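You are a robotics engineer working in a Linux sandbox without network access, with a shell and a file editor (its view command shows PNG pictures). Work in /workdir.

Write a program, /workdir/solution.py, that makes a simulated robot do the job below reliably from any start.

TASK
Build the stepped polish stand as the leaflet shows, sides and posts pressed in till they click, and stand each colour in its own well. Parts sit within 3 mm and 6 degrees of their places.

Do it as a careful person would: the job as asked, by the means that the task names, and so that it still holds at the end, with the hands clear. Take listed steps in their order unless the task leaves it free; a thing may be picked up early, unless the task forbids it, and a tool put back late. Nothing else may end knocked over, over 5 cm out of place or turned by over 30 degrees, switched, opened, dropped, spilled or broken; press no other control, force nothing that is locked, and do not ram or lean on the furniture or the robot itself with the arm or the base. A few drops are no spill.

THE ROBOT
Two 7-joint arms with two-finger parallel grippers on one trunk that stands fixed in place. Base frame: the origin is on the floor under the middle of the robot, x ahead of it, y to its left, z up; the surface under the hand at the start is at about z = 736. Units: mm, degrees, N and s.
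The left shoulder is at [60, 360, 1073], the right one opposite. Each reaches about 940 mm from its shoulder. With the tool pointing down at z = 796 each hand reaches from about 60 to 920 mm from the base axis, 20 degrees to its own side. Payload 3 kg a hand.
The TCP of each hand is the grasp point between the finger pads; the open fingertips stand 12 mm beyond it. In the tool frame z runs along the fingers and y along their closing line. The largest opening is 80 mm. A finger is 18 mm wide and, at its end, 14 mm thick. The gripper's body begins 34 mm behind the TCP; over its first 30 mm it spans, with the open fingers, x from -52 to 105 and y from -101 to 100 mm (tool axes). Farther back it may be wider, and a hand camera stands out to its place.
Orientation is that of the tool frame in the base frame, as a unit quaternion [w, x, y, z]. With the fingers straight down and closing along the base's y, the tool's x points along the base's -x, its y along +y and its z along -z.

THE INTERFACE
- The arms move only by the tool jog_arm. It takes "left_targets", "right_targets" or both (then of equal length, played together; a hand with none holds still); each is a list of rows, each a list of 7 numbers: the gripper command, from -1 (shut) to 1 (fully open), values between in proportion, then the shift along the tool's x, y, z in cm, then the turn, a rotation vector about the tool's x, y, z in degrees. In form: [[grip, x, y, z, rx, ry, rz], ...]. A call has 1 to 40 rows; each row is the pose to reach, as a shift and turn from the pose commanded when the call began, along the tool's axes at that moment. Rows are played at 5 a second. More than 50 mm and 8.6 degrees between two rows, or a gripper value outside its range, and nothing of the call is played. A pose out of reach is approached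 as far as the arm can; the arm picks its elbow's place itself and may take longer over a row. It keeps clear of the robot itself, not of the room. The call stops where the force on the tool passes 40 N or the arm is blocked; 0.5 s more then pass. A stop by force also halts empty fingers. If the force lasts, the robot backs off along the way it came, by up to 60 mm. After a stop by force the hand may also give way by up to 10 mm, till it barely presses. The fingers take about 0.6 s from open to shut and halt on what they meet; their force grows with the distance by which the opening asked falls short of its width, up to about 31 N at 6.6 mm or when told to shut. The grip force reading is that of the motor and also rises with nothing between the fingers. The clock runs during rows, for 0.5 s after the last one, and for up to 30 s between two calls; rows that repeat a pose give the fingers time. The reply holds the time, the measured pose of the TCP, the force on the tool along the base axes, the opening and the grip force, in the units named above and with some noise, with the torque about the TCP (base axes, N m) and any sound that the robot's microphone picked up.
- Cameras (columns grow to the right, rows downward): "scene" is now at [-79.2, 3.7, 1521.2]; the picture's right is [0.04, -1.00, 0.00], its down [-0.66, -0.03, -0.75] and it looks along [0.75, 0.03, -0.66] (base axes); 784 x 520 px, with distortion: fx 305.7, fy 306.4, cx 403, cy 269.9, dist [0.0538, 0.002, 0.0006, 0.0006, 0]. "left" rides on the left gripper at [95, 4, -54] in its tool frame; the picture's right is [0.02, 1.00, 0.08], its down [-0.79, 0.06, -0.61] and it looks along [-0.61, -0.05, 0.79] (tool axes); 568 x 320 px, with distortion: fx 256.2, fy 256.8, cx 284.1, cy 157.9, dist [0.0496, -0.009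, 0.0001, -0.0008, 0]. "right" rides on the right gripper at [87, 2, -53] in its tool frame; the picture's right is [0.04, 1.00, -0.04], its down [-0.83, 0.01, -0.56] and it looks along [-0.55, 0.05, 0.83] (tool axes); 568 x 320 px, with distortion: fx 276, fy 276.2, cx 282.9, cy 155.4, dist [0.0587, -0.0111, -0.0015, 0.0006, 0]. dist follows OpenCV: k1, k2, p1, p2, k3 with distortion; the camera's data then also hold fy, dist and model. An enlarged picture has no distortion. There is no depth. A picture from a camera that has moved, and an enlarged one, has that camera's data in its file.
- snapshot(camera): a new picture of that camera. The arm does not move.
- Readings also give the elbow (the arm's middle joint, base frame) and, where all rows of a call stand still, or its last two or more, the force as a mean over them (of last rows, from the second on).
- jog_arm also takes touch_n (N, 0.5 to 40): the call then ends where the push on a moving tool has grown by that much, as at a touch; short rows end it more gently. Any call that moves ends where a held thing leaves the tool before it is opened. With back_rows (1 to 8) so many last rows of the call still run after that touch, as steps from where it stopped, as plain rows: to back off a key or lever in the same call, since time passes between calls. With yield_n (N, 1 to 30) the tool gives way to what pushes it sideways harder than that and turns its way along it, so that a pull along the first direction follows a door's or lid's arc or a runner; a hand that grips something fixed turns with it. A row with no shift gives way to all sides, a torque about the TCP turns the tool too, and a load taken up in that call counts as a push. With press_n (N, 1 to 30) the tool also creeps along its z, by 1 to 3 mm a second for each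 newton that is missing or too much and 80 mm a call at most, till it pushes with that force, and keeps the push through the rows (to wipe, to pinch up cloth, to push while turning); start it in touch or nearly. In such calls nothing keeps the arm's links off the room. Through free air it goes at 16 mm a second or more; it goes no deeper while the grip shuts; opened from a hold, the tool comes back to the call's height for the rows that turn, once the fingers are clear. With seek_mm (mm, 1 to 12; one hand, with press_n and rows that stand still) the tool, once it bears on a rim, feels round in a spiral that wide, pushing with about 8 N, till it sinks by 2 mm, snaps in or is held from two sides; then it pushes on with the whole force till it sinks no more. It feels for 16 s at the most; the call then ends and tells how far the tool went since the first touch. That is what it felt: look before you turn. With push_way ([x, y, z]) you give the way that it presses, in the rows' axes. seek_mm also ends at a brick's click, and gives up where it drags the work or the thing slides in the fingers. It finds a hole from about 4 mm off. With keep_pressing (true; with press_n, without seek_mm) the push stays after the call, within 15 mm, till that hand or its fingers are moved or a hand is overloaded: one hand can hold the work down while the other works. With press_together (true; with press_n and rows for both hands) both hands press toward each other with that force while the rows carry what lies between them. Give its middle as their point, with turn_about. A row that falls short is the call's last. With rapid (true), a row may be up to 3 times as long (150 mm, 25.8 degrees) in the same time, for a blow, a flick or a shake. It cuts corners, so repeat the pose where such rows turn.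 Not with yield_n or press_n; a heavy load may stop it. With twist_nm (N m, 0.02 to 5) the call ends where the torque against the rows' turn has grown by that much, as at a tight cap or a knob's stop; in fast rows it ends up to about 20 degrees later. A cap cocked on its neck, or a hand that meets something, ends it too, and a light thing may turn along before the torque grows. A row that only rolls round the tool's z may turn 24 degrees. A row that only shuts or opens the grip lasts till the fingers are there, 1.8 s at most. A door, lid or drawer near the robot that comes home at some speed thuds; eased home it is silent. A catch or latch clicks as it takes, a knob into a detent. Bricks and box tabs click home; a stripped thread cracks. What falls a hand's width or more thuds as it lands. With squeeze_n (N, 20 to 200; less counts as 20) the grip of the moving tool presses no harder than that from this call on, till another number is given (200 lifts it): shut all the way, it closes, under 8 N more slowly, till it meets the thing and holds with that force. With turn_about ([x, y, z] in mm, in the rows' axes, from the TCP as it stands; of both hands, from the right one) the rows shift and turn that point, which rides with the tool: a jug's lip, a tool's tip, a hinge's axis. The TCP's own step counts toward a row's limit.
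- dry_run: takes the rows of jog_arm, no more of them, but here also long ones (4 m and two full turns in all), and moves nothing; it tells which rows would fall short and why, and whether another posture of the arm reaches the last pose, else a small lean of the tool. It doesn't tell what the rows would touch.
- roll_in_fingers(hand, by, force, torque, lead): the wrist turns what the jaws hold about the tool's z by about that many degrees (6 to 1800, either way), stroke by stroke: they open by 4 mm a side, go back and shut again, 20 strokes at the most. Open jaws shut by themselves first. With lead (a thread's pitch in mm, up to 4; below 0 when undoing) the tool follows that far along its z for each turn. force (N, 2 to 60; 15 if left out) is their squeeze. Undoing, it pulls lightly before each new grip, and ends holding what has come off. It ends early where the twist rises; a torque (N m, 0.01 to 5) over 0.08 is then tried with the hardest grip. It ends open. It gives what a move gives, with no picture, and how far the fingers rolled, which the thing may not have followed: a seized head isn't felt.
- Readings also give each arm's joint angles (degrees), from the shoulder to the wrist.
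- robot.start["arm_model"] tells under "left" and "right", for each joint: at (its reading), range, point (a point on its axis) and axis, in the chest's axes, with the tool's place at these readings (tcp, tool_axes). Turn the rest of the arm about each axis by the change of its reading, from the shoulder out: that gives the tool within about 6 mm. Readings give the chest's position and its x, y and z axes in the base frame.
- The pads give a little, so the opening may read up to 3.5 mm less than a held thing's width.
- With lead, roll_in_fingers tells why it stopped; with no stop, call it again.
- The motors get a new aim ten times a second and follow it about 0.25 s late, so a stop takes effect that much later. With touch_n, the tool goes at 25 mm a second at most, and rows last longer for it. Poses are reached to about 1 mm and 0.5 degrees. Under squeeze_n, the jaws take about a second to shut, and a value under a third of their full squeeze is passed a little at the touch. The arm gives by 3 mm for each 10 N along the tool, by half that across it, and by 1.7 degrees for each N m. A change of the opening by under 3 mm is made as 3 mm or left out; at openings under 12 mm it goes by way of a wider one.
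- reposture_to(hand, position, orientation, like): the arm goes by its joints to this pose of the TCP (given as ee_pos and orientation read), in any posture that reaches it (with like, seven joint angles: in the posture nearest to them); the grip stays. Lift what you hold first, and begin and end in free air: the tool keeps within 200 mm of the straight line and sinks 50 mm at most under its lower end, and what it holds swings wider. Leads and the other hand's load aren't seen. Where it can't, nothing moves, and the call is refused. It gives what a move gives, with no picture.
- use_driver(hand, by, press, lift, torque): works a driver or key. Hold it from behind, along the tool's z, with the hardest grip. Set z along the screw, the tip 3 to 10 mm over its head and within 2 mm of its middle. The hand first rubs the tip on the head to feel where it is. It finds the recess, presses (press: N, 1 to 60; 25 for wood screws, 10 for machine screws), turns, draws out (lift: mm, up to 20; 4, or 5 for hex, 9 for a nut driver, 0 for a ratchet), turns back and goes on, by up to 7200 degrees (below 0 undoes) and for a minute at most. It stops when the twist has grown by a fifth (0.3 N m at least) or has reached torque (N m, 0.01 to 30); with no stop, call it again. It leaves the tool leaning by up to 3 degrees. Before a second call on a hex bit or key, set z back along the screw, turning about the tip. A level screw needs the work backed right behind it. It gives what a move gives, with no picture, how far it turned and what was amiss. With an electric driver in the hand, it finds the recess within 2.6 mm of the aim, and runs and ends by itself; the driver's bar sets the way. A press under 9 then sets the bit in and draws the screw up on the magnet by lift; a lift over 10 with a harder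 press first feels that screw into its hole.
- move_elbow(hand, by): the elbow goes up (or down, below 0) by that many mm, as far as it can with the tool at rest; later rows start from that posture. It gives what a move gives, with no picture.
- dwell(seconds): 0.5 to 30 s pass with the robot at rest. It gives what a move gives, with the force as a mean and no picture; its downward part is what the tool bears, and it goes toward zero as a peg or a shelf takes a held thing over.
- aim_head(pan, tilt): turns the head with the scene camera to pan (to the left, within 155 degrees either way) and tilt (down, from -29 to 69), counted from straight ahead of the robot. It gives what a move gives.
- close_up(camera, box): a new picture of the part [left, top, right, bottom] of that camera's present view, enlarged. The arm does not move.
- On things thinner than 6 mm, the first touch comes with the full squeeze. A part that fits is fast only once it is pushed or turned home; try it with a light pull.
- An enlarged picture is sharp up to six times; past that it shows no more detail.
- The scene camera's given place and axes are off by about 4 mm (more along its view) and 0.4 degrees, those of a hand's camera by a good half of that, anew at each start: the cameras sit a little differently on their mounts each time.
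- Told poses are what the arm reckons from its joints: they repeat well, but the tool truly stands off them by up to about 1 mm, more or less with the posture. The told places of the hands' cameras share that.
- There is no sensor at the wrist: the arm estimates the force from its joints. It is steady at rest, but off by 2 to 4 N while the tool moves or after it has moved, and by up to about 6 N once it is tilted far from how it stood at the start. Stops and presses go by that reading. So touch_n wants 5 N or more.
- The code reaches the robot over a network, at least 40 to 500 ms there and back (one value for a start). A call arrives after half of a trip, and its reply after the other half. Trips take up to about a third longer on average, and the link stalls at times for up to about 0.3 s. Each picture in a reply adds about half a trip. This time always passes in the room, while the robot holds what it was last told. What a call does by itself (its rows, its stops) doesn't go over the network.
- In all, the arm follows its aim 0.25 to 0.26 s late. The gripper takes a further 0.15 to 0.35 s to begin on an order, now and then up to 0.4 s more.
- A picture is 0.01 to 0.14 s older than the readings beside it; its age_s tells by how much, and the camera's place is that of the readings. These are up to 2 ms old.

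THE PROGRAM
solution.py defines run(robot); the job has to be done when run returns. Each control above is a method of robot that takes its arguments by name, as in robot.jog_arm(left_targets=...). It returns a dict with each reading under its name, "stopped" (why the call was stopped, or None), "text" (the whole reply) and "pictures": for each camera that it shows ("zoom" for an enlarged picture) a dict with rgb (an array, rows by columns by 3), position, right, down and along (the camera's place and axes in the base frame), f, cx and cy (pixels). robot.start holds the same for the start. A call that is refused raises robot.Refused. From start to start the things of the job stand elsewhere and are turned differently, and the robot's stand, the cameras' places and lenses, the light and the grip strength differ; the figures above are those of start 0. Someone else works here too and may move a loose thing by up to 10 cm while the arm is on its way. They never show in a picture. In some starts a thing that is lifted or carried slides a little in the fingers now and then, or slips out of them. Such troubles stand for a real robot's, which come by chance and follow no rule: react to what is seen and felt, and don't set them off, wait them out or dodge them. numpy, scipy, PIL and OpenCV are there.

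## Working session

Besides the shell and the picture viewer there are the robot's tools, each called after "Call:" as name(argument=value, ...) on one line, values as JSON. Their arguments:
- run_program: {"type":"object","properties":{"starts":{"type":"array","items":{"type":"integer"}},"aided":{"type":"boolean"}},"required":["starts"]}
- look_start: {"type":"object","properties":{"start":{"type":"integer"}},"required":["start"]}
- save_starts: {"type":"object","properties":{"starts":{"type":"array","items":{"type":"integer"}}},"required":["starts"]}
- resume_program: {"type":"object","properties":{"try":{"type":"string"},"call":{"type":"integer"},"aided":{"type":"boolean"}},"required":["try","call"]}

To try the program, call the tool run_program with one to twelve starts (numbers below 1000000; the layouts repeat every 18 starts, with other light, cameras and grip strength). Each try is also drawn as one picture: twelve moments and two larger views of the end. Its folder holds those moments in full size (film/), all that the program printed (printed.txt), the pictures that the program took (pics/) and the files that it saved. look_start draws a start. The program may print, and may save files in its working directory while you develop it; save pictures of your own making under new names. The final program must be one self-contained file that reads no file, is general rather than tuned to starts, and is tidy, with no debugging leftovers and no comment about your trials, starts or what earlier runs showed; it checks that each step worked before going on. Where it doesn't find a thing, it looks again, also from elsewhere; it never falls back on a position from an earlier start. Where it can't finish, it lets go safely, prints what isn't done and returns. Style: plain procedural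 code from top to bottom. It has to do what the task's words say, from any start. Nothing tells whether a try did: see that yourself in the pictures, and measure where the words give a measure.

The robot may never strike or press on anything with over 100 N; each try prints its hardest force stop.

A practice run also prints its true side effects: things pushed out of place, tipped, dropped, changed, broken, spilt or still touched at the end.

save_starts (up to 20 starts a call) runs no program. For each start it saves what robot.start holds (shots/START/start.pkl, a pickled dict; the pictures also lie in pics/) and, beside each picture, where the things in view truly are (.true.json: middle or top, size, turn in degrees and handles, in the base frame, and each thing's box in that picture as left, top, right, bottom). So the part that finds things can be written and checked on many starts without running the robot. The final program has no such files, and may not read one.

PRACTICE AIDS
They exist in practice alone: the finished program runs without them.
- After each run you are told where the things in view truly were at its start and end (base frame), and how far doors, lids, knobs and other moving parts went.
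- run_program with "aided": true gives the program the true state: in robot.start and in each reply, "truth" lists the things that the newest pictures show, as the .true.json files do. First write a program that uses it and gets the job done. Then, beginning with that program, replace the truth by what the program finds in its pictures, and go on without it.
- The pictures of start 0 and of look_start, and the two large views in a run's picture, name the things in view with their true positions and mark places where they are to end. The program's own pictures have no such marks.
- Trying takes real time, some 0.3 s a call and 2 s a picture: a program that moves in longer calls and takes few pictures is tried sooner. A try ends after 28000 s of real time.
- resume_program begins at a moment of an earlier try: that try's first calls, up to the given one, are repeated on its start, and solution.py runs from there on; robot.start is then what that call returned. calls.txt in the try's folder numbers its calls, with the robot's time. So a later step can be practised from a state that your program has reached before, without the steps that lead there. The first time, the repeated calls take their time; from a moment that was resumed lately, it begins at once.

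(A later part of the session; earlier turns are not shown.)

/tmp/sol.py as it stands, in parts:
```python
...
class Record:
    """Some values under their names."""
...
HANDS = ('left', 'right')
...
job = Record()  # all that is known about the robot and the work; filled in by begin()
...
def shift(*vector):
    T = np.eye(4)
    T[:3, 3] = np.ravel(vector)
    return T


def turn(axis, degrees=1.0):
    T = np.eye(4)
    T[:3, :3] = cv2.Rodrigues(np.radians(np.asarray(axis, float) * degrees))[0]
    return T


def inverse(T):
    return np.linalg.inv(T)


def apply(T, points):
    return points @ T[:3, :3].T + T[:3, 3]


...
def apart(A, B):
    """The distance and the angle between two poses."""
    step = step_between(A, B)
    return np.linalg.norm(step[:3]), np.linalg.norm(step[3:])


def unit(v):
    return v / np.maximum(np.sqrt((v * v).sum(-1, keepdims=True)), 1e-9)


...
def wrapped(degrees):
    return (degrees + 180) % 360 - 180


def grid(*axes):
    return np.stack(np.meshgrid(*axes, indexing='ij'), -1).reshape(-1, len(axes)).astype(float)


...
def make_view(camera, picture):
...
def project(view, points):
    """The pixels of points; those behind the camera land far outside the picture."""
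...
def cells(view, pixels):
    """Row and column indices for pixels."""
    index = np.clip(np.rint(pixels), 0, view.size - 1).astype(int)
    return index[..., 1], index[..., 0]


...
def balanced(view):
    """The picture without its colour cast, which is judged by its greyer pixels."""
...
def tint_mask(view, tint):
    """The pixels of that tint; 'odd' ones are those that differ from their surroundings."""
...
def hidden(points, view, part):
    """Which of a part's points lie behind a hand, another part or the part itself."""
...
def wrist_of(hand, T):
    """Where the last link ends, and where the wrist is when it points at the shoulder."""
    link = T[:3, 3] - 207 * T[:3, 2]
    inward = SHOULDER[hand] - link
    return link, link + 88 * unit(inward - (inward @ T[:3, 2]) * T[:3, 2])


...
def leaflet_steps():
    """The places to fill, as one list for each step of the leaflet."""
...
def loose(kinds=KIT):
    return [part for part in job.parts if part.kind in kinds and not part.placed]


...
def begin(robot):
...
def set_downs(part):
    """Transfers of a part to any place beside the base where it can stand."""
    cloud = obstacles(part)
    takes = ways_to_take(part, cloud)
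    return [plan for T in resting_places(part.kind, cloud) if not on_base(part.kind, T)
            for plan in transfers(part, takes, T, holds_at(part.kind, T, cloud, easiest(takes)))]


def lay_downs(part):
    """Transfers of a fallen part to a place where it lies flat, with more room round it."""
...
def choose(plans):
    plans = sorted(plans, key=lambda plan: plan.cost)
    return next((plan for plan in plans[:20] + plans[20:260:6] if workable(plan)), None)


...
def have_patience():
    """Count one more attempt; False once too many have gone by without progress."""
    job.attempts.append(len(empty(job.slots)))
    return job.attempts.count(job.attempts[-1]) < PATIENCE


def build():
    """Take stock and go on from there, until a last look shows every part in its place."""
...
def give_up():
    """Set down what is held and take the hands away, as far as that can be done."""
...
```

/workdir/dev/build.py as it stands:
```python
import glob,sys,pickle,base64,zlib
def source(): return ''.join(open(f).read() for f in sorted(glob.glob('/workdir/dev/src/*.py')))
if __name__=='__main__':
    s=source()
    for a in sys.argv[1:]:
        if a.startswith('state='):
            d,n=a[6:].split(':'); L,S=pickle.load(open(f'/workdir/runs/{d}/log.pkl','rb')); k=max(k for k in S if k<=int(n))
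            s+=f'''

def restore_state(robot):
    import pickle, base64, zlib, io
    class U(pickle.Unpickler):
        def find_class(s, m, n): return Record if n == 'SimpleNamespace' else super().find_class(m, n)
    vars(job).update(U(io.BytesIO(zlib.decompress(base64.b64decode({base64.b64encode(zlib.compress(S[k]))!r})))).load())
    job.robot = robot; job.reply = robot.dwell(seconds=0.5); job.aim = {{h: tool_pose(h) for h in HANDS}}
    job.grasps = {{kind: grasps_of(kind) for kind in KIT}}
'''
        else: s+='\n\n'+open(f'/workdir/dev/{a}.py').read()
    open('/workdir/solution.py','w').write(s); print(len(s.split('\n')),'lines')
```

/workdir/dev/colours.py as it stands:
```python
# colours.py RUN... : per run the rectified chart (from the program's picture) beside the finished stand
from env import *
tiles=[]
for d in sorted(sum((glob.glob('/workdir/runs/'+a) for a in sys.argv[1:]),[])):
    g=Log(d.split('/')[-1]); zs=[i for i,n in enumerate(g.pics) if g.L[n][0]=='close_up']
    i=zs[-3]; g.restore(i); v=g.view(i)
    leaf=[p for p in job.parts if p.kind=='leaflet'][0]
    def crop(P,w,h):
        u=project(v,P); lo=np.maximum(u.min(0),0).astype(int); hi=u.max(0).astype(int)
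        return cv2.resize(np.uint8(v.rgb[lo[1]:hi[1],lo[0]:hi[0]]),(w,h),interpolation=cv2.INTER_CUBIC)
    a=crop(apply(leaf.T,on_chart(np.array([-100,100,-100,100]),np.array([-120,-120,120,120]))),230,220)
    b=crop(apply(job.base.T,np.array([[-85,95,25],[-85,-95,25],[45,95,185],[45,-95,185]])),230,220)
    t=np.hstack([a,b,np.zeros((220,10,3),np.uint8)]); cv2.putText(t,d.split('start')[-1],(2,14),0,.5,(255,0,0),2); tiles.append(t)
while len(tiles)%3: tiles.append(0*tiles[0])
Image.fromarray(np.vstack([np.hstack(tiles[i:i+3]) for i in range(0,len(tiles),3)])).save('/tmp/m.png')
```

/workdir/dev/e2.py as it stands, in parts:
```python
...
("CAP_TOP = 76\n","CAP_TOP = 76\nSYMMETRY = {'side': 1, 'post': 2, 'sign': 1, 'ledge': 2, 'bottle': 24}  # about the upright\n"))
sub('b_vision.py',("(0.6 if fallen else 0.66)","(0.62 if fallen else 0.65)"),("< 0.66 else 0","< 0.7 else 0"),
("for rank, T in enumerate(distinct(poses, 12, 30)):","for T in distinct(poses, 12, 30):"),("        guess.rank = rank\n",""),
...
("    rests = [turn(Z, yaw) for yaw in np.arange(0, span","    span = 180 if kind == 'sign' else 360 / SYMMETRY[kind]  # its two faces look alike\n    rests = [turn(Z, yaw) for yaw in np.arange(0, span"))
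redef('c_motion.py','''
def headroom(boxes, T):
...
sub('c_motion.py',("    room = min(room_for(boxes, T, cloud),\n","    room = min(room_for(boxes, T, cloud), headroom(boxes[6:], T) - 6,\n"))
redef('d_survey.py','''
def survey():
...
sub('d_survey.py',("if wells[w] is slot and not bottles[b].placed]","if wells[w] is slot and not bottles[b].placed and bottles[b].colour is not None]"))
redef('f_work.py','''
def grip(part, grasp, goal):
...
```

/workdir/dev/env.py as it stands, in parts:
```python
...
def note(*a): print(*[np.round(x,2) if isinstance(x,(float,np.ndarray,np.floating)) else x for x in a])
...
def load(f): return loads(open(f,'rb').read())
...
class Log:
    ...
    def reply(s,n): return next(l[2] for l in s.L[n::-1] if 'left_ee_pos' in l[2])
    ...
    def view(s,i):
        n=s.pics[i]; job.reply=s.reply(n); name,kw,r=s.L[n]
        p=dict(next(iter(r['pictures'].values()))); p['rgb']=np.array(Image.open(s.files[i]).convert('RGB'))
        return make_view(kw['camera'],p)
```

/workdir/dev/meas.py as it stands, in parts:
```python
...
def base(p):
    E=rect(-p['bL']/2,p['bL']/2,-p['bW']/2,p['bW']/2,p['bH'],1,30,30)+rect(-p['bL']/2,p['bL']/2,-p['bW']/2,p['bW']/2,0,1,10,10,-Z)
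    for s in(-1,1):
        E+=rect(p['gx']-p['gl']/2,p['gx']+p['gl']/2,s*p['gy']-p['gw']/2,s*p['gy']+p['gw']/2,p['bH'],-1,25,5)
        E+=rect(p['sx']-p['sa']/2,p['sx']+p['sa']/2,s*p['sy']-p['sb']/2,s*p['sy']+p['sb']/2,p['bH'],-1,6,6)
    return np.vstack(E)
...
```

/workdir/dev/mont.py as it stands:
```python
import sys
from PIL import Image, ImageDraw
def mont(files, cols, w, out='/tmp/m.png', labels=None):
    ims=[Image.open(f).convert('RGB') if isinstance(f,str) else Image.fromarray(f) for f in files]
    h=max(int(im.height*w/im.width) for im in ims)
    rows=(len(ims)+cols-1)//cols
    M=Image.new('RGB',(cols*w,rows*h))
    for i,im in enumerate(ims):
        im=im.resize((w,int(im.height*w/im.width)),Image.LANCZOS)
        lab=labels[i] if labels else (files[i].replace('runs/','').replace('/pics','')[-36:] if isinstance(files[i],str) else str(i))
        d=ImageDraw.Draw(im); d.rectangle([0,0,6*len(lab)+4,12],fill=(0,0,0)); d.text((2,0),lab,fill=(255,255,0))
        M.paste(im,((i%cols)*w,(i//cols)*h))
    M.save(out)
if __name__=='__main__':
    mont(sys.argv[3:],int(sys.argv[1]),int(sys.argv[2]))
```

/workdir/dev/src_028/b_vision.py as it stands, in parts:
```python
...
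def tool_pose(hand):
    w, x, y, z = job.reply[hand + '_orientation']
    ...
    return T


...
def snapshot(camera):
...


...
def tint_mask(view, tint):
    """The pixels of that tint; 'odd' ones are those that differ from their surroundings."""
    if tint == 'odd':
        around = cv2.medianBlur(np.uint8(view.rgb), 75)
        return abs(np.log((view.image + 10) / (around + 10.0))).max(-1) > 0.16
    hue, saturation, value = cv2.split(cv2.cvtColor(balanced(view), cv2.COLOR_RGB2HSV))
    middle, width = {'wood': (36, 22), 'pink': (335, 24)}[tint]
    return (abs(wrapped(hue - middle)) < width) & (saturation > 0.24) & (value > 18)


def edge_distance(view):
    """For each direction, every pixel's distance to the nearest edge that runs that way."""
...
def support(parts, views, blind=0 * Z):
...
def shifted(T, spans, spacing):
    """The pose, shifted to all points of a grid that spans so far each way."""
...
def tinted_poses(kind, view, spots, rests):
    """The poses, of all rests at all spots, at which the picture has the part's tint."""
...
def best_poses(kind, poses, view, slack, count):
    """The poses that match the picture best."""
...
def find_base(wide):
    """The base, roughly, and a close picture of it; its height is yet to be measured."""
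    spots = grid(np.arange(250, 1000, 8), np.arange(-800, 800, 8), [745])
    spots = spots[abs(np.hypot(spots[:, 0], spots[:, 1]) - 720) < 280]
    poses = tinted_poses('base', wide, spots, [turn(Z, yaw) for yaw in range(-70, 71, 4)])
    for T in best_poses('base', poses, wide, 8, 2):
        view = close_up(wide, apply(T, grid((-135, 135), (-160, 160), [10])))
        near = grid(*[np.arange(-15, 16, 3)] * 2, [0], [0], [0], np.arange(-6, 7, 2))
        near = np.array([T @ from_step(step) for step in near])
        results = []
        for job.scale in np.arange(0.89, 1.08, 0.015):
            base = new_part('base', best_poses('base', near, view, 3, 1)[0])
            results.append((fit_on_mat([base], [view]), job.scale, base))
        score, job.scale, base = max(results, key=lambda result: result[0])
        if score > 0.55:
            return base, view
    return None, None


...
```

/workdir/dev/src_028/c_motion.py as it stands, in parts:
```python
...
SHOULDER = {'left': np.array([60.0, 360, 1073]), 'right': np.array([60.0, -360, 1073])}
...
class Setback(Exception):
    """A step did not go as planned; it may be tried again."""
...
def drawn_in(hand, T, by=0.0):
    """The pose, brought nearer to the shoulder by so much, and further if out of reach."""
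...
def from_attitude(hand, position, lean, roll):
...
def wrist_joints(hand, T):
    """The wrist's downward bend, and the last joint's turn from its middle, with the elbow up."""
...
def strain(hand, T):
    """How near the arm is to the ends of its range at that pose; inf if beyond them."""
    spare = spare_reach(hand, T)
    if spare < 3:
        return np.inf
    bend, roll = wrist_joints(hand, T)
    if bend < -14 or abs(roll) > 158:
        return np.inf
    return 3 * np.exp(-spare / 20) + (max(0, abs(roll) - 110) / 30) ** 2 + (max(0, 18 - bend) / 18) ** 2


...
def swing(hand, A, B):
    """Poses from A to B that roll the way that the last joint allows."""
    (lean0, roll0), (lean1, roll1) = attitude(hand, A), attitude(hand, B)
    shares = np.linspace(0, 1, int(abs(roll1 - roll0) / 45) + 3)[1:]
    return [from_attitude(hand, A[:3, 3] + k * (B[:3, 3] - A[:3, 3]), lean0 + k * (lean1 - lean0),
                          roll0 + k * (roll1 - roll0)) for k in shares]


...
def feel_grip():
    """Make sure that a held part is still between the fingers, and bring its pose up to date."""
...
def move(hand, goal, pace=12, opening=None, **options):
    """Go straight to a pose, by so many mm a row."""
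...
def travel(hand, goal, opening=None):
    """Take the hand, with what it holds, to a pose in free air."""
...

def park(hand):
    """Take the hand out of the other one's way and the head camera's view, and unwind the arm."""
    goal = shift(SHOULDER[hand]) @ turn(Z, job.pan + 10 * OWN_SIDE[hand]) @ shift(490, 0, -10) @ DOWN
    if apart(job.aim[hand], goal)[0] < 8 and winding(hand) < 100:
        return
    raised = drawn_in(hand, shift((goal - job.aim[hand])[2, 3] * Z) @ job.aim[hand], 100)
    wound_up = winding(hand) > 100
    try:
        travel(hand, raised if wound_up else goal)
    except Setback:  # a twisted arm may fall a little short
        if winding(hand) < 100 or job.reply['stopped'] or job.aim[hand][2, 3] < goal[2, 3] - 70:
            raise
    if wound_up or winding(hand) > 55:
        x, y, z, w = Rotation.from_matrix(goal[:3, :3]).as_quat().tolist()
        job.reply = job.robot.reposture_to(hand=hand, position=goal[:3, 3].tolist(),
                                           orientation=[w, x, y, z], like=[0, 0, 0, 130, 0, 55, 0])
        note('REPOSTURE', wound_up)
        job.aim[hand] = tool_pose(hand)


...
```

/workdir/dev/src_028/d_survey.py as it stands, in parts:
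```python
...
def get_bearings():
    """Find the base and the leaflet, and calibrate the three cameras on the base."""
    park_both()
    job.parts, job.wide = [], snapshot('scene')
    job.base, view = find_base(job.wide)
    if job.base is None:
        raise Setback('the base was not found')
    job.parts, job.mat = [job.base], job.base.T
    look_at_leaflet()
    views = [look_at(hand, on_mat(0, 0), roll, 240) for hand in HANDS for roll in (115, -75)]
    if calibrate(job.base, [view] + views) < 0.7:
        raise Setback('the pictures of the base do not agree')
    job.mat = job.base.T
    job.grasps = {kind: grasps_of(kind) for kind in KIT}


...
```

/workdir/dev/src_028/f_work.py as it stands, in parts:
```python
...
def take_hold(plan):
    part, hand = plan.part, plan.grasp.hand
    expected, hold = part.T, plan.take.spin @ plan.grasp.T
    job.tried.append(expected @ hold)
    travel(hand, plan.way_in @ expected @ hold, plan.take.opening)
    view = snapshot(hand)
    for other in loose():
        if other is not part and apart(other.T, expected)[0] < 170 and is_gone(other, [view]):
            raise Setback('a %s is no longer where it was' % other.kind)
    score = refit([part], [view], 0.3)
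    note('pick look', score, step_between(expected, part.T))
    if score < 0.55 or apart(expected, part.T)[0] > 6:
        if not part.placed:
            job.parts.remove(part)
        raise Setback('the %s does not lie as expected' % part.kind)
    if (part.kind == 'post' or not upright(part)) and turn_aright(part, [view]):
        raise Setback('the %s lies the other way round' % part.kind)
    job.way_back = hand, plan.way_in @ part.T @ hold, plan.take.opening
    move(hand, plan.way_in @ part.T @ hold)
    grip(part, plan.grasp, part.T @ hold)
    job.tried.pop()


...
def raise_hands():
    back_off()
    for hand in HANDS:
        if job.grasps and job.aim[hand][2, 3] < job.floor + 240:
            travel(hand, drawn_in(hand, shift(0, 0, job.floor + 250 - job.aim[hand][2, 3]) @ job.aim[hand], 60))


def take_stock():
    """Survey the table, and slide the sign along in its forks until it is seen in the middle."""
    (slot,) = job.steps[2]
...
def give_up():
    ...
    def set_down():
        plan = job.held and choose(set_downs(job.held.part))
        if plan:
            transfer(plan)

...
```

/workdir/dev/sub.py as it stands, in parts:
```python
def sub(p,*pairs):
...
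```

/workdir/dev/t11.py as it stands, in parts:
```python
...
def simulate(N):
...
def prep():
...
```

View /tmp/m.png

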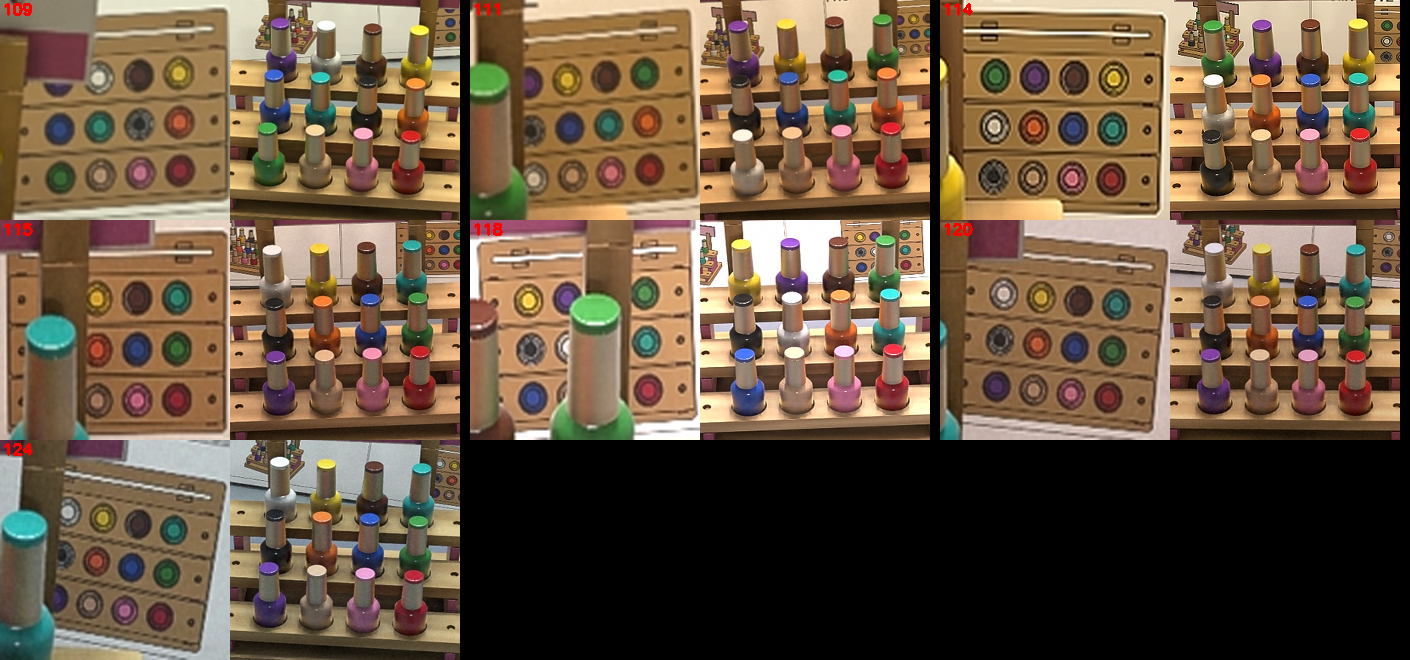

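Call:
save_starts(starts=[2000,2001,2002,2003,2004,2005,2006,2007,2008,2009,2010,2011,2012,2013,2014,2015,2016,2017,2018,2019])

```text
shots/2000: start.pkl, pics/000_scene.true.json, pics/000_right.true.json, pics/000_left.true.json
shots/2001: start.pkl, pics/000_scene.true.json, pics/000_right.true.json, pics/000_left.true.json
shots/2002: start.pkl, pics/000_scene.true.json, pics/000_right.true.json, pics/000_left.true.json
shots/2003: start.pkl, pics/000_scene.true.json, pics/000_right.true.json, pics/000_left.true.json
shots/2004: start.pkl, pics/000_scene.true.json, pics/000_right.true.json, pics/000_left.true.json
shots/2005: start.pkl, pics/000_scene.true.json, pics/000_right.true.json, pics/000_left.true.json
shots/2006: start.pkl, pics/000_scene.true.json, pics/000_right.true.json, pics/000_left.true.json
shots/2007: start.pkl, pics/000_scene.true.json, pics/000_right.true.json, pics/000_left.true.json
shots/2008: start.pkl, pics/000_scene.true.json, pics/000_right.true.json, pics/000_left.true.json
shots/2009: start.pkl, pics/000_scene.true.json, pics/000_right.true.json, pics/000_left.true.json
shots/2010: start.pkl, pics/000_scene.true.json, pics/000_right.true.json, pics/000_left.true.json
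shots/2011: start.pkl, pics/000_scene.true.json, pics/000_right.true.json, pics/000_left.true.json
shots/2012: start.pkl, pics/000_scene.true.json, pics/000_right.true.json, pics/000_left.true.json
shots/2013: start.pkl, pics/000_scene.true.json, pics/000_right.true.json, pics/000_left.true.json
shots/2014: start.pkl, pics/000_scene.true.json, pics/000_right.true.json, pics/000_left.true.json
shots/2015: start.pkl, pics/000_scene.true.json, pics/000_right.true.json, pics/000_left.true.json
shots/2016: start.pkl, pics/000_scene.true.json, pics/000_right.true.json, pics/000_left.true.json
shots/2017: start.pkl, pics/000_scene.true.json, pics/000_right.true.json, pics/000_left.true.json
shots/2018: start.pkl, pics/000_scene.true.json, pics/000_right.true.json, pics/000_left.true.json
shots/2019: start.pkl, pics/000_scene.true.json, pics/000_right.true.json, pics/000_left.true.json
```

Call:
save_starts(starts=[2020,2021,2022,2023,2024,2025,2026,2027,2028,2029,2030,2031,2032,2033,2034,2035,2036,2037,2038,2039])

```text
shots/2020: start.pkl, pics/000_scene.true.json, pics/000_right.true.json, pics/000_left.true.json
shots/2021: start.pkl, pics/000_scene.true.json, pics/000_right.true.json, pics/000_left.true.json
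shots/2022: start.pkl, pics/000_scene.true.json, pics/000_right.true.json, pics/000_left.true.json
shots/2023: start.pkl, pics/000_scene.true.json, pics/000_right.true.json, pics/000_left.true.json
shots/2024: start.pkl, pics/000_scene.true.json, pics/000_right.true.json, pics/000_left.true.json
shots/2025: start.pkl, pics/000_scene.true.json, pics/000_right.true.json, pics/000_left.true.json
shots/2026: start.pkl, pics/000_scene.true.json, pics/000_right.true.json, pics/000_left.true.json
shots/2027: start.pkl, pics/000_scene.true.json, pics/000_right.true.json, pics/000_left.true.json
shots/2028: start.pkl, pics/000_scene.true.json, pics/000_right.true.json, pics/000_left.true.json
shots/2029: start.pkl, pics/000_scene.true.json, pics/000_right.true.json, pics/000_left.true.json
shots/2030: start.pkl, pics/000_scene.true.json, pics/000_right.true.json, pics/000_left.true.json
shots/2031: start.pkl, pics/000_scene.true.json, pics/000_right.true.json, pics/000_left.true.json
shots/2032: start.pkl, pics/000_scene.true.json, pics/000_right.true.json, pics/000_left.true.json
shots/2033: start.pkl, pics/000_scene.true.json, pics/000_right.true.json, pics/000_left.true.json
shots/2034: start.pkl, pics/000_scene.true.json, pics/000_right.true.json, pics/000_left.true.json
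shots/2035: start.pkl, pics/000_scene.true.json, pics/000_right.true.json, pics/000_left.true.json
shots/2036: start.pkl, pics/000_scene.true.json, pics/000_right.true.json, pics/000_left.true.json
shots/2037: start.pkl, pics/000_scene.true.json, pics/000_right.true.json, pics/000_left.true.json
shots/2038: start.pkl, pics/000_scene.true.json, pics/000_right.true.json, pics/000_left.true.json
shots/2039: start.pkl, pics/000_scene.true.json, pics/000_right.true.json, pics/000_left.true.json
```

Call:
save_starts(starts=[2040,2041,2042,2043,2044,2045,2046,2047,2048,2049,2050,2051,2052,2053,2054,2055,2056,2057,2058,118])

```text
shots/2040: start.pkl, pics/000_scene.true.json, pics/000_right.true.json, pics/000_left.true.json
shots/2041: start.pkl, pics/000_scene.true.json, pics/000_right.true.json, pics/000_left.true.json
shots/2042: start.pkl, pics/000_scene.true.json, pics/000_right.true.json, pics/000_left.true.json
shots/2043: start.pkl, pics/000_scene.true.json, pics/000_right.true.json, pics/000_left.true.json
shots/2044: start.pkl, pics/000_scene.true.json, pics/000_right.true.json, pics/000_left.true.json
shots/2045: start.pkl, pics/000_scene.true.json, pics/000_right.true.json, pics/000_left.true.json
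shots/2046: start.pkl, pics/000_scene.true.json, pics/000_right.true.json, pics/000_left.true.json
shots/2047: start.pkl, pics/000_scene.true.json, pics/000_right.true.json, pics/000_left.true.json
shots/2048: start.pkl, pics/000_scene.true.json, pics/000_right.true.json, pics/000_left.true.json
shots/2049: start.pkl, pics/000_scene.true.json, pics/000_right.true.json, pics/000_left.true.json
shots/2050: start.pkl, pics/000_scene.true.json, pics/000_right.true.json, pics/000_left.true.json
shots/2051: start.pkl, pics/000_scene.true.json, pics/000_right.true.json, pics/000_left.true.json
shots/2052: start.pkl, pics/000_scene.true.json, pics/000_right.true.json, pics/000_left.true.json
shots/2053: start.pkl, pics/000_scene.true.json, pics/000_right.true.json, pics/000_left.true.json
shots/2054: start.pkl, pics/000_scene.true.json, pics/000_right.true.json, pics/000_left.true.json
shots/2055: start.pkl, pics/000_scene.true.json, pics/000_right.true.json, pics/000_left.true.json
shots/2056: start.pkl, pics/000_scene.true.json, pics/000_right.true.json, pics/000_left.true.json
shots/2057: start.pkl, pics/000_scene.true.json, pics/000_right.true.json, pics/000_left.true.json
shots/2058: start.pkl, pics/000_scene.true.json, pics/000_right.true.json, pics/000_left.true.json
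shots/118: start.pkl, pics/000_scene.true.json, pics/000_right.true.json, pics/000_left.true.json
```

```bash
cd /workdir/dev
export OMP_NUM_THREADS=1; cat > t54.py <<'E'
from env import *
import os,json
tiles=[]; rows=[]
for s in sorted(map(int,os.listdir('../shots'))):
    st=pickle.load(open(f'../shots/{s}/start.pkl','rb')); begin(Record(start=st))
    J=load(f'jobs/job{s%18}.pkl'); B=J['base'].T; job.scale=J['scale']
    v=make_view('scene',st['pictures']['scene']); P=apply(B,grid(np.arange(-60,61,10),np.arange(-60,61,10),[20]))
    seen=~hidden(P,v,J['base'])
    if seen.sum()<20: continue
    c=cells(v,project(v,P[seen])); hsv=cv2.cvtColor(balanced(v),cv2.COLOR_RGB2HSV)
    u=project(v,B[:3,3]).astype(int)
    rows.append((np.median(v.rgb[c],0).mean(),s,np.median(v.rgb[c],0),np.median(hsv[c],0),tint_mask(v,'wood')[c].mean(),v.rgb[max(0,u[1]-130):u[1]+60,u[0]-160:u[0]+160]))
rows.sort(key=lambda r:r[0]); print(len(rows))
for r in rows:
    if r[4]<.95 or r in rows[:4] or r in rows[-6:]: print(r[1],r[1]%18,*r[2:4],round(r[4],2))
print('hue',np.percentile([r[3][0] for r in rows],[0,5,50,95,100]),'sat',np.percentile([r[3][1] for r in rows],[0,5,50,95,100]))
T=[cv2.resize(np.uint8(r[5]),(320,190)) for r in rows[:4]+rows[-4:]]
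Image.fromarray(np.vstack([np.hstack(T[:4]),np.hstack(T[4:])])).save('/tmp/m.png')
E
sed -i 's/if r\[4\]<.95 or r in rows\[:4\] or r in rows\[-6:\]:/if r[4]<.95 or r[0]<=rows[3][0] or r[0]>=rows[-6][0]:/' t54.py; python3 t54.py
```

```text
84
2053 1 [199. 150.  98.] [ 34.18   0.44 185.77] 1.0
2047 13 [208. 151.  95.] [ 36.24   0.48 192.59] 1.0
2051 17 [198. 156. 102.] [ 36.48   0.43 188.6 ] 1.0
2054 2 [185. 173. 111.] [ 39.75   0.44 194.34] 1.0
6 6 [214. 190. 116.] [ 40.19   0.43 210.09] 0.92
11 11 [245. 222. 149.] [ 43.91   0.32 235.03] 1.0
12 12 [255. 217. 147.] [ 53.23   0.28 227.84] 0.74
2011 13 [254. 214. 155.] [ 42.92   0.33 240.58] 1.0
2026 10 [253. 226. 157.] [ 42.62   0.33 244.07] 1.0
2014 16 [255. 244. 141.] [ 53.43   0.36 243.84] 0.91
118 10 [255. 255. 208.] [ 66.5    0.19 257.91] 0.0
hue [33.1  33.85 38.74 44.1  66.5 ] sat [0.19 0.33 0.4  0.46 0.48]
```

View /tmp/m.png

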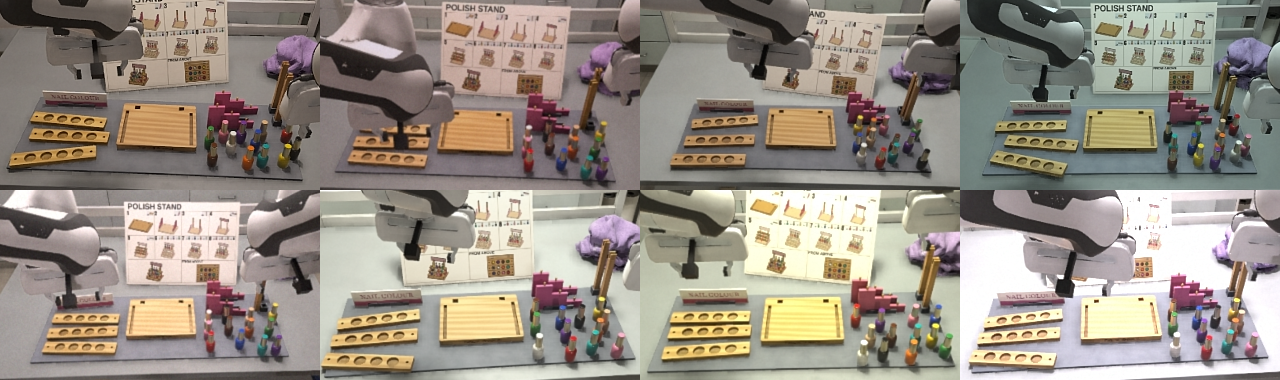

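```bash
cd /workdir/dev; export OMP_NUM_THREADS=1; awk -F'[][ ]' '{ if ($2>=218 && $2<=275 && $0 !~ /steer|lower/) print }' ../runs/028_start109/printed.txt | cut -c1-150; cat > t55.py <<'E'
from env import *
g=Log('028_start109')
for n in (242,245,246,247): print(n,g.L[n][2]['time_s'],g.L[n][2]['left_joint angles'],g.L[n][2]['left_elbow'],g.L[n][2]['right_ee_pos'])
print(g.L[246][2]['text'][:420])
E
python3 t55.py
```

```text
[221 427s] gap 4.9 4.84 slack [ 0.55  0.    0.05 -0.    0.03 -0.  ] [-1.9, 1.4, 0.8]
[231 438s] stand from head 0.86 [ 0.14  0.18  0.    0.    0.   -0.03]
[231 438s] after 0.92 [ 0.88  0.25  0.27 -0.04 -0.65 -0.03] scene sign
[232 438s] PLAN bottom ledge left cost 1.43 at [ 0.    0.   14.24] tilt -5.0 w 42.63 None
[234 447s] pick look 0.95 [ 0.43 -0.42 -0.01  0.    0.    0.07]
[240 455s] gap 42.6 42.63 slack [ 0.09  0.   -0.12 -0.    0.06 -0.  ] [0.5, -0.6, -0.9]
[244 461s] in hand 0.98 53.85 0.66 69.26
[244 461s]    slip [67.13 59.72] [ 0.08  0.11 -0.09  0.01 -0.08  0.07] foot [-0.11 -0.07  0.08]
[244 461s] stand 0.9 [ 0.92 -0.69  0.08 -0.76] [ 0.91  0.08 -0.53 -0.69] [-0.02  0.24 -0.3 ] 96.88
[246 467s] MISFIT stopped in row 4 (left hand): the force on the tool changed by as much as was asked; the commanded pose now lies on the row's line, 
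[248 468s] PLAN stage ledge left cost 1.48 at [ 0.11 -0.01 14.27] tilt -4.86 w 42.63 None
[251 473s] in hand 0.26 54.33 0.16 82.97
[251 473s]    slip [-25.19  66.08] [-0.25  0.06 -0.5   0.    5.06 -0.01] foot [-0.06 -1.06  0.56]
[268 496s] stand from head 0.89 [-0.67  0.22 -0.   -0.   -0.    0.63]
[268 496s] after 0.92 [ 0.97  0.37  0.28 -0.07 -0.64 -0.03] scene sign
[269 496s] PLAN bottom ledge right cost 0.92 at [ 0.   0.  13.5] tilt -0.0 w 42.63 None
[271 506s] pick look 0.95 [-0.74 -0.12 -0.34  0.    0.   -0.3 ]
cpu 253
242 460.9 [43.8, 56.1, -9.0, 67.5, 14.7, 55.3, -71.7] [291.1, 156.0, 1182.1] [527.2, -509.5, 1062.0]
245 465.6 [43.2, 57.8, -8.8, 65.3, 14.6, 55.8, -72.2] [295.1, 156.1, 1171.9] [527.0, -509.7, 1062.0]
246 467.2 [43.3, 59.1, -8.7, 64.7, 14.2, 55.0, -71.8] [296.2, 154.2, 1166.0] [527.0, -509.7, 1062.0]
247 468.4 [43.2, 56.1, -8.4, 67.5, 14.3, 55.4, -72.1] [293.0, 157.9, 1181.9] [527.0, -509.6, 1062.0]
time_s: 467.2
left_ee_pos: [665.8, -122.1, 820.0]
left_orientation: [0.027, 0.78, 0.624, -0.031]
left_force: [0.6, -0.7, -0.5]
left_moment: [0.23, 0.15, 0.01]
left_finger_gap: 42.6
left_finger_force: 39.9
left_joint angles: [43.3, 59.1, -8.7, 64.7, 14.2, 55.0, -71.8]
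left_elbow: [296.2, 154.2, 1166.0]
right_ee_pos: [527.0, -509.7, 1062.0]
right_orientation: [0.002, 0.155, 0.988, -0.001]
right_force: [-1.4, 0.2, 0.5]
```

```bash
cd /workdir/dev; export OMP_NUM_THREADS=1; cat > e1.py <<'E'
from sub import *
sub('c_motion.py',
('''    return 3 * np.exp(-spare / 20) + (max(0, abs(roll) - 110) / 30) ** 2 + (max(0, 18 - bend) / 18) ** 2
''','''    return (3 * np.exp(-spare / 20) + (max(0, abs(roll) - 110) / 30) ** 2
            + (max(0, 18 - bend) / 18) ** 2 + max(0, 6 - bend) / 3)


def pitched(hand, T, by):
    """The pose with the wrist bent further down by so much."""
    level = unit(np.cross(Z, T[:3, 3] - SHOULDER[hand]))
    return shift(T[:3, 3]) @ turn(level, by) @ shift(-T[:3, 3]) @ T
'''),
('''    """Poses from A to B that roll the way that the last joint allows."""
''','''    """Poses from A to B that roll the way that the last joint allows, and keep the wrist bent."""
'''),
('''    shares = np.linspace(0, 1, int(abs(roll1 - roll0) / 45) + 3)[1:]
    return [from_attitude(hand, A[:3, 3] + k * (B[:3, 3] - A[:3, 3]), lean0 + k * (lean1 - lean0),
                          roll0 + k * (roll1 - roll0)) for k in shares]
''','''    shares = np.linspace(0, 1, int(max(abs(roll1 - roll0) / 45, apart(A, B)[0] / 120)) + 3)[1:-1]
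    poses = [from_attitude(hand, A[:3, 3] + k * (B[:3, 3] - A[:3, 3]), lean0 + k * (lean1 - lean0),
                           roll0 + k * (roll1 - roll0)) for k in shares]
    most = apart(A, B)[0] / 8
    return [pitched(hand, T, np.clip(10 - wrist_joints(hand, T)[0], 0, most)) for T in poses] + [B]
'''),
('''def park(hand):
''','''def wrist_turned_over(hand):
    _, _, _, _, twist, bend, _ = job.reply[hand + '_joint angles']
    return abs(twist) > 80 and bend < -10


def unwind(hand, goal):
    """Go to a pose by the joints, in the arm's easiest posture."""
    x, y, z, w = Rotation.from_matrix(goal[:3, :3]).as_quat().tolist()
    job.reply = job.robot.reposture_to(hand=hand, position=goal[:3, 3].tolist(),
                                       orientation=[w, x, y, z], like=[0, 0, 0, 130, 0, 55, 0])
    note('REPOSTURE', job.reply[hand + '_joint angles'])
    job.aim[hand] = tool_pose(hand)
    feel_grip()


def right_wrist(hand):
    """Lift a hand as if from the shoulder, which spares its wrist, and turn the wrist back."""
    rise = max(0, SHOULDER[hand][2] - job.aim[hand][2, 3])
    raised = pitched(hand, shift(rise * Z) @ job.aim[hand], -5 - rise / 10)
    move(hand, raised, touch_n=15)
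    unwind(hand, drawn_in(hand, pitched(hand, raised, 25 - wrist_joints(hand, raised)[0]), 30))


def park(hand):
'''),
('''        x, y, z, w = Rotation.from_matrix(goal[:3, :3]).as_quat().tolist()
        job.reply = job.robot.reposture_to(hand=hand, position=goal[:3, 3].tolist(),
                                           orientation=[w, x, y, z], like=[0, 0, 0, 130, 0, 55, 0])
        note('REPOSTURE', wound_up)
        job.aim[hand] = tool_pose(hand)
''','''        unwind(hand, goal)
'''))
sub('f_work.py',
('''    travel(hand, plan.way_in @ expected @ hold, plan.take.opening)
''','''    travel(hand, plan.way_in @ expected @ hold, plan.take.opening)
    if wrist_turned_over(hand):
        raise Setback('the %s wrist has turned over' % hand)
'''),
('''    for hand in HANDS:
        if job.grasps and job.aim[hand][2, 3] < job.floor + 240:
            travel(hand, drawn_in(hand, shift(0, 0, job.floor + 250 - job.aim[hand][2, 3]) @ job.aim[hand], 60))
''','''    for hand in HANDS:
        if wrist_turned_over(hand):
            right_wrist(hand)
        rise = job.floor + 250 - job.aim[hand][2, 3]
        if job.grasps and rise > 10:
            travel(hand, drawn_in(hand, shift(rise * Z) @ job.aim[hand], 60))
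'''),
('''        plan = job.held and choose(set_downs(job.held.part))
''','''        plan = job.held and (choose(set_downs(job.held.part)) or choose(lay_downs(job.held.part)))
'''))
sub('b_vision.py',
('''    middle, width = {'wood': (36, 22), 'pink': (335, 24)}[tint]
    return (abs(wrapped(hue - middle)) < width) & (saturation > 0.24) & (value > 18)
''','''    middle, width = {'wood': (36, 22), 'pink': (335, 24)}[tint]
    lenience = np.where(view.image[..., 0] > 245, 2.4, 1)  # glare bleaches and shifts a colour
    return ((abs(wrapped(hue - middle)) < lenience * width) & (lenience * saturation > 0.24)
            & (value > 18))
'''),
("best_poses('base', poses, wide, 8, 2):","best_poses('base', poses, wide, 8, 3):"))
sub('d_survey.py',
('''    if job.base is None:
        raise Setback('the base was not found')
''','''    if job.base is None:
        pan, tilt = job.robot.start['head pan, tilt'] + job.random.uniform((-20, -10), (20, 10))
        job.reply = job.robot.aim_head(pan=float(pan), tilt=float(tilt))
        raise Setback('the base was not found')
'''))
E
python3 e1.py && python3 t54.py | tail -8; cat > t56.py <<'E'
from env import *
import os
bad=0
for s in sorted(map(int,os.listdir('../shots'))):
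    st=pickle.load(open(f'../shots/{s}/start.pkl','rb')); begin(Record(start=st))
    J=load(f'jobs/job{s%18}.pkl'); B=J['base'].T
    wide=make_view('scene',st['pictures']['scene']); P=apply(B,grid(np.arange(-90,91,10),np.arange(-110,111,10),[20]))
    hid=hidden(P,wide,J['base']).mean()
    spots = grid(np.arange(250, 1000, 8), np.arange(-800, 800, 8), [745])
    spots = spots[abs(np.hypot(spots[:, 0], spots[:, 1]) - 720) < 280]
    poses = tinted_poses('base', wide, spots, [turn(Z, yaw) for yaw in range(-70, 71, 4)])
    e=[np.round(apart(T,B)).tolist() for T in best_poses('base', poses, wide, 8, 3)]
    if not e or e[0][0]>30 or e[0][1]>6 or s in(118,12,2014): print(s,s%18,round(hid,2),len(poses),e,st['head pan, tilt'])
E
python3 t56.py
```

```text
6 6 [214. 190. 116.] [ 40.19   0.43 210.09] 0.92
11 11 [245. 222. 149.] [ 43.91   0.32 235.03] 1.0
12 12 [255. 217. 147.] [ 53.23   0.28 227.84] 1.0
2011 13 [254. 214. 155.] [ 42.92   0.33 240.58] 1.0
2026 10 [253. 226. 157.] [ 42.62   0.33 244.07] 1.0
2014 16 [255. 244. 141.] [ 53.43   0.36 243.84] 1.0
118 10 [255. 255. 208.] [ 66.5    0.19 257.91] 1.0
hue [33.1  33.85 38.74 44.1  66.5 ] sat [0.19 0.33 0.4  0.46 0.48]
6 6 0.0 2190 [[42.0, 3.0], [24.0, 83.0], [289.0, 79.0]] [-12.0, 43.6]
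12 12 0.2 463 [[12.0, 2.0], [20.0, 2.0], [268.0, 2.0]] [-2.7, 44.2]
118 10 0.0 2518 [[7.0, 3.0], [22.0, 1.0], [298.0, 7.0]] [8.9, 43.6]
2014 16 0.0 4717 [[9.0, 0.0], [33.0, 0.0], [18.0, 8.0]] [-3.1, 43.0]
999996 6 0.0 2739 [[32.0, 1.0], [280.0, 79.0], [56.0, 5.0]] [-9.9, 43.4]
```

```bash
cd /workdir/dev; export OMP_NUM_THREADS=1; (python3 t11.py 20 0 1 2 3 4 5 6 7 8 > /tmp/a.txt 2>&1 &  python3 t11.py 20 9 10 11 12 13 14 15 16 17 > /tmp/b.txt 2>&1; wait); cat /tmp/a.txt /tmp/b.txt | sed -E 's#/w[0-9]+##g; s/bott:/b/g; s/ledg/L/g; s/side/S/g; s/post/P/g' | cut -c1-260
```

```text
== 0 2 S:r2.9 S>:r2.9 S:r1.3 P:r2.8 P:r1.1 sign:l3.3 L:l0.9 L:l1.8 L:l5.1 bl1.8d bl3.0d br4.7s br4.1d br1.3d br2.5d br1.9d br1.4d br0.9d br2.4d br2.3d br1.2d  36s
== 1 -12 sign>:r10.8 S:r2.2 S:r3.0 P:r0.7 P:r0.5 sign:r2.1 L:l1.4 L:l3.1 L:l6.9 br4.2d br2.6d br3.2d br3.2d br1.5d br2.0d br2.1d br1.1d br1.0d br2.0d br2.1d br1.4d  38s
== 2 3 S:r3.9 S:r5.0 P:r4.8 P:r2.0 sign:l1.7 L:l0.8 L:l1.7 L:l5.0 br2.4d bl2.7d bl3.3d br3.9d br1.3d br2.5d br2.4d br1.2d br0.8d br2.3d br2.2d br1.2d  37s
== 3 3 S>:r1.7 S:l0.6 S>:r3.1 S:r1.7 P:r5.2 P:r1.1 sign:l2.6 L:l0.8 L:l1.7 L:l4.6 bl3.5d bl4.7s br4.3d bl2.6d bl0.8d bl1.9d br1.7d br1.2d br0.8d br1.7d br1.6d br1.0d  40s
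== 4 -8 sign>:l5.0 S:r2.7 S>:r2.2 S:r1.3 P:r0.8 P:r0.5 sign:r0.9 L:l1.1 L:l2.7 L:l6.1 bl4.5s bl2.6d br2.9d bl3.6d br1.4d br2.4d br2.3d br1.4d br1.3d br2.2d br2.2d br1.3d  41s
== 5 2 S:r4.9 S:r6.1 P:r6.2 P:r1.1 sign:l2.6 L:l0.8 L:l1.7 L:l5.0 bl4.0d br4.5d br2.4d br1.9d br1.1d bl2.1d br1.7d br1.4d br0.8d br2.0d br1.9d br1.1d  33s
== 6 -13 sign>:r12.4 S:r3.3 S>:r2.2 S:r1.2 P:r0.8 P:r0.5 sign:r2.1 L:l2.1 L:l3.9 L>:l8.7 L:r5.6 bl4.3d br2.1d br4.5d br2.4d br1.3d br2.2d br2.0d br1.3d br0.8d br2.2d br2.3d br1.4d  37s
== 7 12 S:r5.1 S>:l3.9 S:l0.8 P:r4.1 P>:r1.5 P:l0.4 sign:l0.5 L:l0.8 L:l1.6 L:l5.0 bl5.4d bl4.7d br5.2d bl2.8d bl2.0d br2.2d br1.7d br1.5d br1.3d br2.3d br1.8d br1.2d  41s
== 8 31 S:l3.4 S:l2.5 P:l1.1 P:l2.9 sign:l0.5 L:l0.9 L:l1.6 L:l5.0 bl6.1s bl4.3d bl6.0s bl6.4d bl1.3d bl2.5d bl3.2d bl1.8d bl1.2d bl2.3d bl2.3d bl1.9d  32s
== 9 -7 sign>:l5.6 S:r2.7 S:r2.9 P:r1.0 P:r0.6 sign:r1.5 L:l1.0 L:l2.6 L:l5.8 br1.8d bl3.6d br2.9d br2.5d br0.9d br2.2d br2.3d br1.5d bl0.8d br2.1d br2.1d br1.3d  37s
== 10 13 S>:r3.2 S:l1.0 S>:l10.3 S:l1.4 P>:r1.5 P:l0.5 P>:r3.2 P:l0.8 sign:l1.2 L:l0.8 L:l1.7 L:l5.0 bl2.3d bl2.2d br3.7d br5.8d bl1.5d br2.6d br1.9d bl2.0d bl0.9d br2.0d br1.6d br1.6d  43s
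== 11 14 S>:l2.3 S:l0.7 S>:l7.2 S:l1.5 P>:r1.5 P:l0.5 P>:r3.2 P:l0.8 sign:l1.0 L:l0.8 L:l1.7 L:l5.0 bl7.0d bl2.4d bl6.1d br3.0d bl2.5d br2.6d br2.1d br2.0d bl1.0d br2.0d br1.6d br1.3d  43s
== 12 -8 sign>:l4.9 S:r2.4 S:r3.7 P:r1.6 P:r0.6 sign:r1.8 L:l1.0 L:l2.6 L>:l7.7 L:l6.4 br3.0d bl4.8s br4.5d br4.9s br1.2d br2.3d br2.3d br1.4d bl1.1d br2.3d br2.2d br1.3d  41s
== 13 -10 sign>:l5.2 S:r2.9 S>:r2.2 S:r1.3 P:r0.9 P:r0.5 sign:r1.0 L:l1.9 L:l3.0 L:l6.9 br1.2d br3.7d br5.1d bl4.8d br1.2d br2.1d br2.0d br1.3d br0.8d br2.1d br2.0d br1.3d  39s
== 14 14 S>:l2.1 S:l0.6 S>:l3.7 S:l1.5 P:r3.0 P>:r1.8 P:l0.4 sign:l0.8 L:l0.8 L:l1.6 L:l5.0 bl4.2d bl3.6d br2.8d br2.5d br1.9d br2.7d br2.2d br1.6d bl1.2d bl2.2d bl2.2d br1.2d  47s
== 15 5 S:r3.3 S>:r2.7 S:l0.6 P:r1.4 P>:r1.4 P:l0.6 sign:l2.5 L:l0.8 L:l1.7 L:l5.0 br3.5d br2.7d bl2.5d br1.9d bl1.1d bl2.1d br1.7d br1.6d br1.3d bl2.0d br1.9d br1.1d  38s
== 16 -2 sign>:l7.2 S:r2.8 S:r3.8 P:r4.0 P:r1.1 sign:r4.2 L:l0.9 L:l2.1 L:l4.7 br2.2d br2.1d br2.4d br3.0d br1.0d bl1.8d br2.0d br1.4d br1.2d br1.9d br1.7d br1.1d  32s
== 17 10 S:r4.1 S>:r3.3 S:l0.7 P:r2.2 P>:r1.1 P:l0.4 sign:l0.7 L:l0.8 L:l1.6 L:l5.0 br2.2d bl4.3d br4.5d bl2.3d br1.4d bl2.3d bl2.0d br1.6d br1.0d br1.9d br1.8d br1.1d  41s
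```

```bash
cd /workdir/dev; export OMP_NUM_THREADS=1; cat > t57.py <<'E'
import t11
from t11 import *
def show(p):
    g=p.grasp; h=g.hand; a=p.part.T@p.take.spin@g.T; b=p.target@p.put.spin@g.T
    def w(T):
        reach=wrist_of(h,T)[1]-SHOULDER[h]; return '(%.0f,s%.0f,r%.0f)'%(wrist_joints(h,T)[0],np.degrees(np.arcsin(unit(np.cross(Z,reach))@T[:3,2])),wrist_joints(h,T)[1])
    low=min(wrist_joints(h,a)[0],wrist_joints(h,b)[0])<9
    return '\n  '+old(p)+' tilt %.0f '%np.degrees(np.arcsin(g.T[2,0]))+w(a)+'%.1f '%p.take.cost+w(b)+'%.1f'%p.put.cost if low or old(p).endswith('s') else ''
old=t11.show; t11.show=show
for st in sys.argv[1:]:
    vars(job).update(load(f"jobs/job{st}.pkl")); job.mat=job.base.T; prep(); print('==',st,end=' ')
    job.steps=leaflet_steps(); job.slots=sum(job.steps,[])
    rng=np.random.default_rng(int(st)); C=rng.uniform(20,200,(12,3))
    for x,c in zip(job.slots[8:],C): x.colour=c
    for x,c in zip(loose(['bottle']),rng.permutation(C)): x.colour=c
    simulate(12)
E
(python3 t57.py 8 0 4 > /tmp/a.txt &  python3 t57.py 12 7 11 > /tmp/b.txt; wait); cat /tmp/a.txt /tmp/b.txt; sed -n '/^def hand_boxes/,/^$/p;/^SYMMETRY/p' src/a_shapes.py
```

```text
== 8    
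  post:l2.9/w15 tilt 30 (42,s23,r-68)2.2 (9,s17,r-70)0.8     
  bott:l6.1s tilt 10 (39,s7,r-78)1.8 (27,s4,r-104)4.3 
  bott:l4.3d tilt -30 (46,s-30,r-66)1.2 (6,s21,r135)3.1 
  bott:l6.0s tilt -30 (70,s-8,r-124)2.5 (10,s23,r137)3.5   16s
== 0            
  bott:r4.7s tilt -30 (17,s29,r76)2.1 (20,s-6,r-63)2.5   18s
== 4           
  bott:l4.5s tilt -30 (18,s-6,r25)2.4 (22,s12,r84)2.1     24s
== 12            
  bott:l4.8s tilt -30 (15,s5,r61)2.2 (31,s19,r105)2.6  
  bott:r4.9s tilt -30 (71,s10,r121)2.2 (11,s-6,r-67)2.7  25s
== 7             
  bott:r5.2d tilt -30 (8,s12,r1)3.1 (28,s-5,r-61)2.0   24s
== 11             
  bott:l7.0d tilt 40 (27,s36,r-38)3.2 (3,s26,r-52)3.8     25s
SYMMETRY = {'side': 1, 'post': 2, 'sign': 1, 'ledge': 2, 'bottle': 24}  # about the upright
def hand_boxes(hand, opening):
    """Boxes round the fingers, the gripper, its camera and the last link, in the tool's frame."""
    y, camera = opening / 2, job.mount[hand][:3, 3]
    finger = np.array([((-9, y, -9), (9, y + 14, 12)), ((-10, y + 1, -16), (10, y + 18, -9)),
                       ((-10, y + 1, -23), (10, y + 21.5, -16)), ((-11, y + 1, -36), (11, y + 27, -23))])
    mirrored = np.sort(finger * (1, -1, 1), axis=1)
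    body = [((-21, -102, -56), (21, 102, -34)), ((-31, -103, -101), (31, 103, -56)),
            ((-53, -26, -92), (-20, 26, -43)), (camera - (24, 18, 27), camera + (21, 18, 17)),
            ((30, -10, -104), (90, 10, -60)),
            ((-45, -28, -165), (45, 28, -100)), ((-28, -45, -165), (28, 45, -100)),
            ((0, 0, -165), (72, 72, -122))]
    return np.concatenate([finger, mirrored, body])
```

```bash
cd /workdir/dev; export OMP_NUM_THREADS=1; cat > e2.py <<'E'
from sub import *
sub('c_motion.py',("max(0, 6 - bend) / 3)","max(0, 3 - bend) / 3)"))
sub('b_vision.py',('''        near = grid(*[np.arange(-15, 16, 3)] * 2,''','''        T = best_poses('base', shifted(T, (50, 50, 0), 5), view, 8, 1)[0]
        near = grid(*[np.arange(-15, 16, 3)] * 2,'''))
E
python3 e2.py; cat > t58.py <<'E'
from env import *
import env,os
out=[]
for d in sorted(glob.glob('/workdir/runs/015_*')+glob.glob('/workdir/runs/02[678]_*')):
    g=Log(d.split('/')[-1]); k=12 if d.endswith('118') else 0
    begin(g); job.reply=g.reply(g.pics[k]); wide=g.view(k); z=g.view(k+1); env.close_up=lambda *a:z
    b,v=find_base(wide); out.append('%s:%s'%(d.split('start')[-1], b and '%.2f'%support([b],[v])))
print(*out)
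E
python3 t58.py; cat > exp029.py <<'E'
def run(robot):
    restore_state(robot)
    job.wide = snapshot('scene'); job.attempts = []; job.way_back = None
    tool = tool_pose('left')
    part = min(loose(['bottle']), key=lambda p: np.linalg.norm((p.T - tool)[:2, 3]))
    hold = inverse(part.T) @ shift(0, 0, 800.9 - 911.8) @ tool
    job.held = Record(hand='left', T=hold, gripped=hold, width=15.8, opening=22, cost=0, seats=True, pinch=False, part=part)
    feel_grip()
    while have_patience():
        try:
            build()
            return
        except (Setback, robot.Refused) as setback:
            note('SETBACK', setback, job.reply['left_joint angles'])
    give_up()
E
python3 build.py state=028_start116:279 exp029 debug; python3 lint.py
```

```text
0:0.97 1:0.98 10:0.77 11:0.92 12:0.86 2:0.65 3:0.74 5:0.82 6:0.69 7:0.99 8:0.99 9:0.96 21:0.94 22:0.69 30:0.62 32:0.85 23:0.92 26:0.99 27:0.88 29:0.92 31:0.93 33:0.82 34:0.84 35:0.99 109:0.67 111:0.96 114:0.99 115:0.72 116:0.65 118:0.99 120:0.96 124:0.68
2253 lines
unused set()
```

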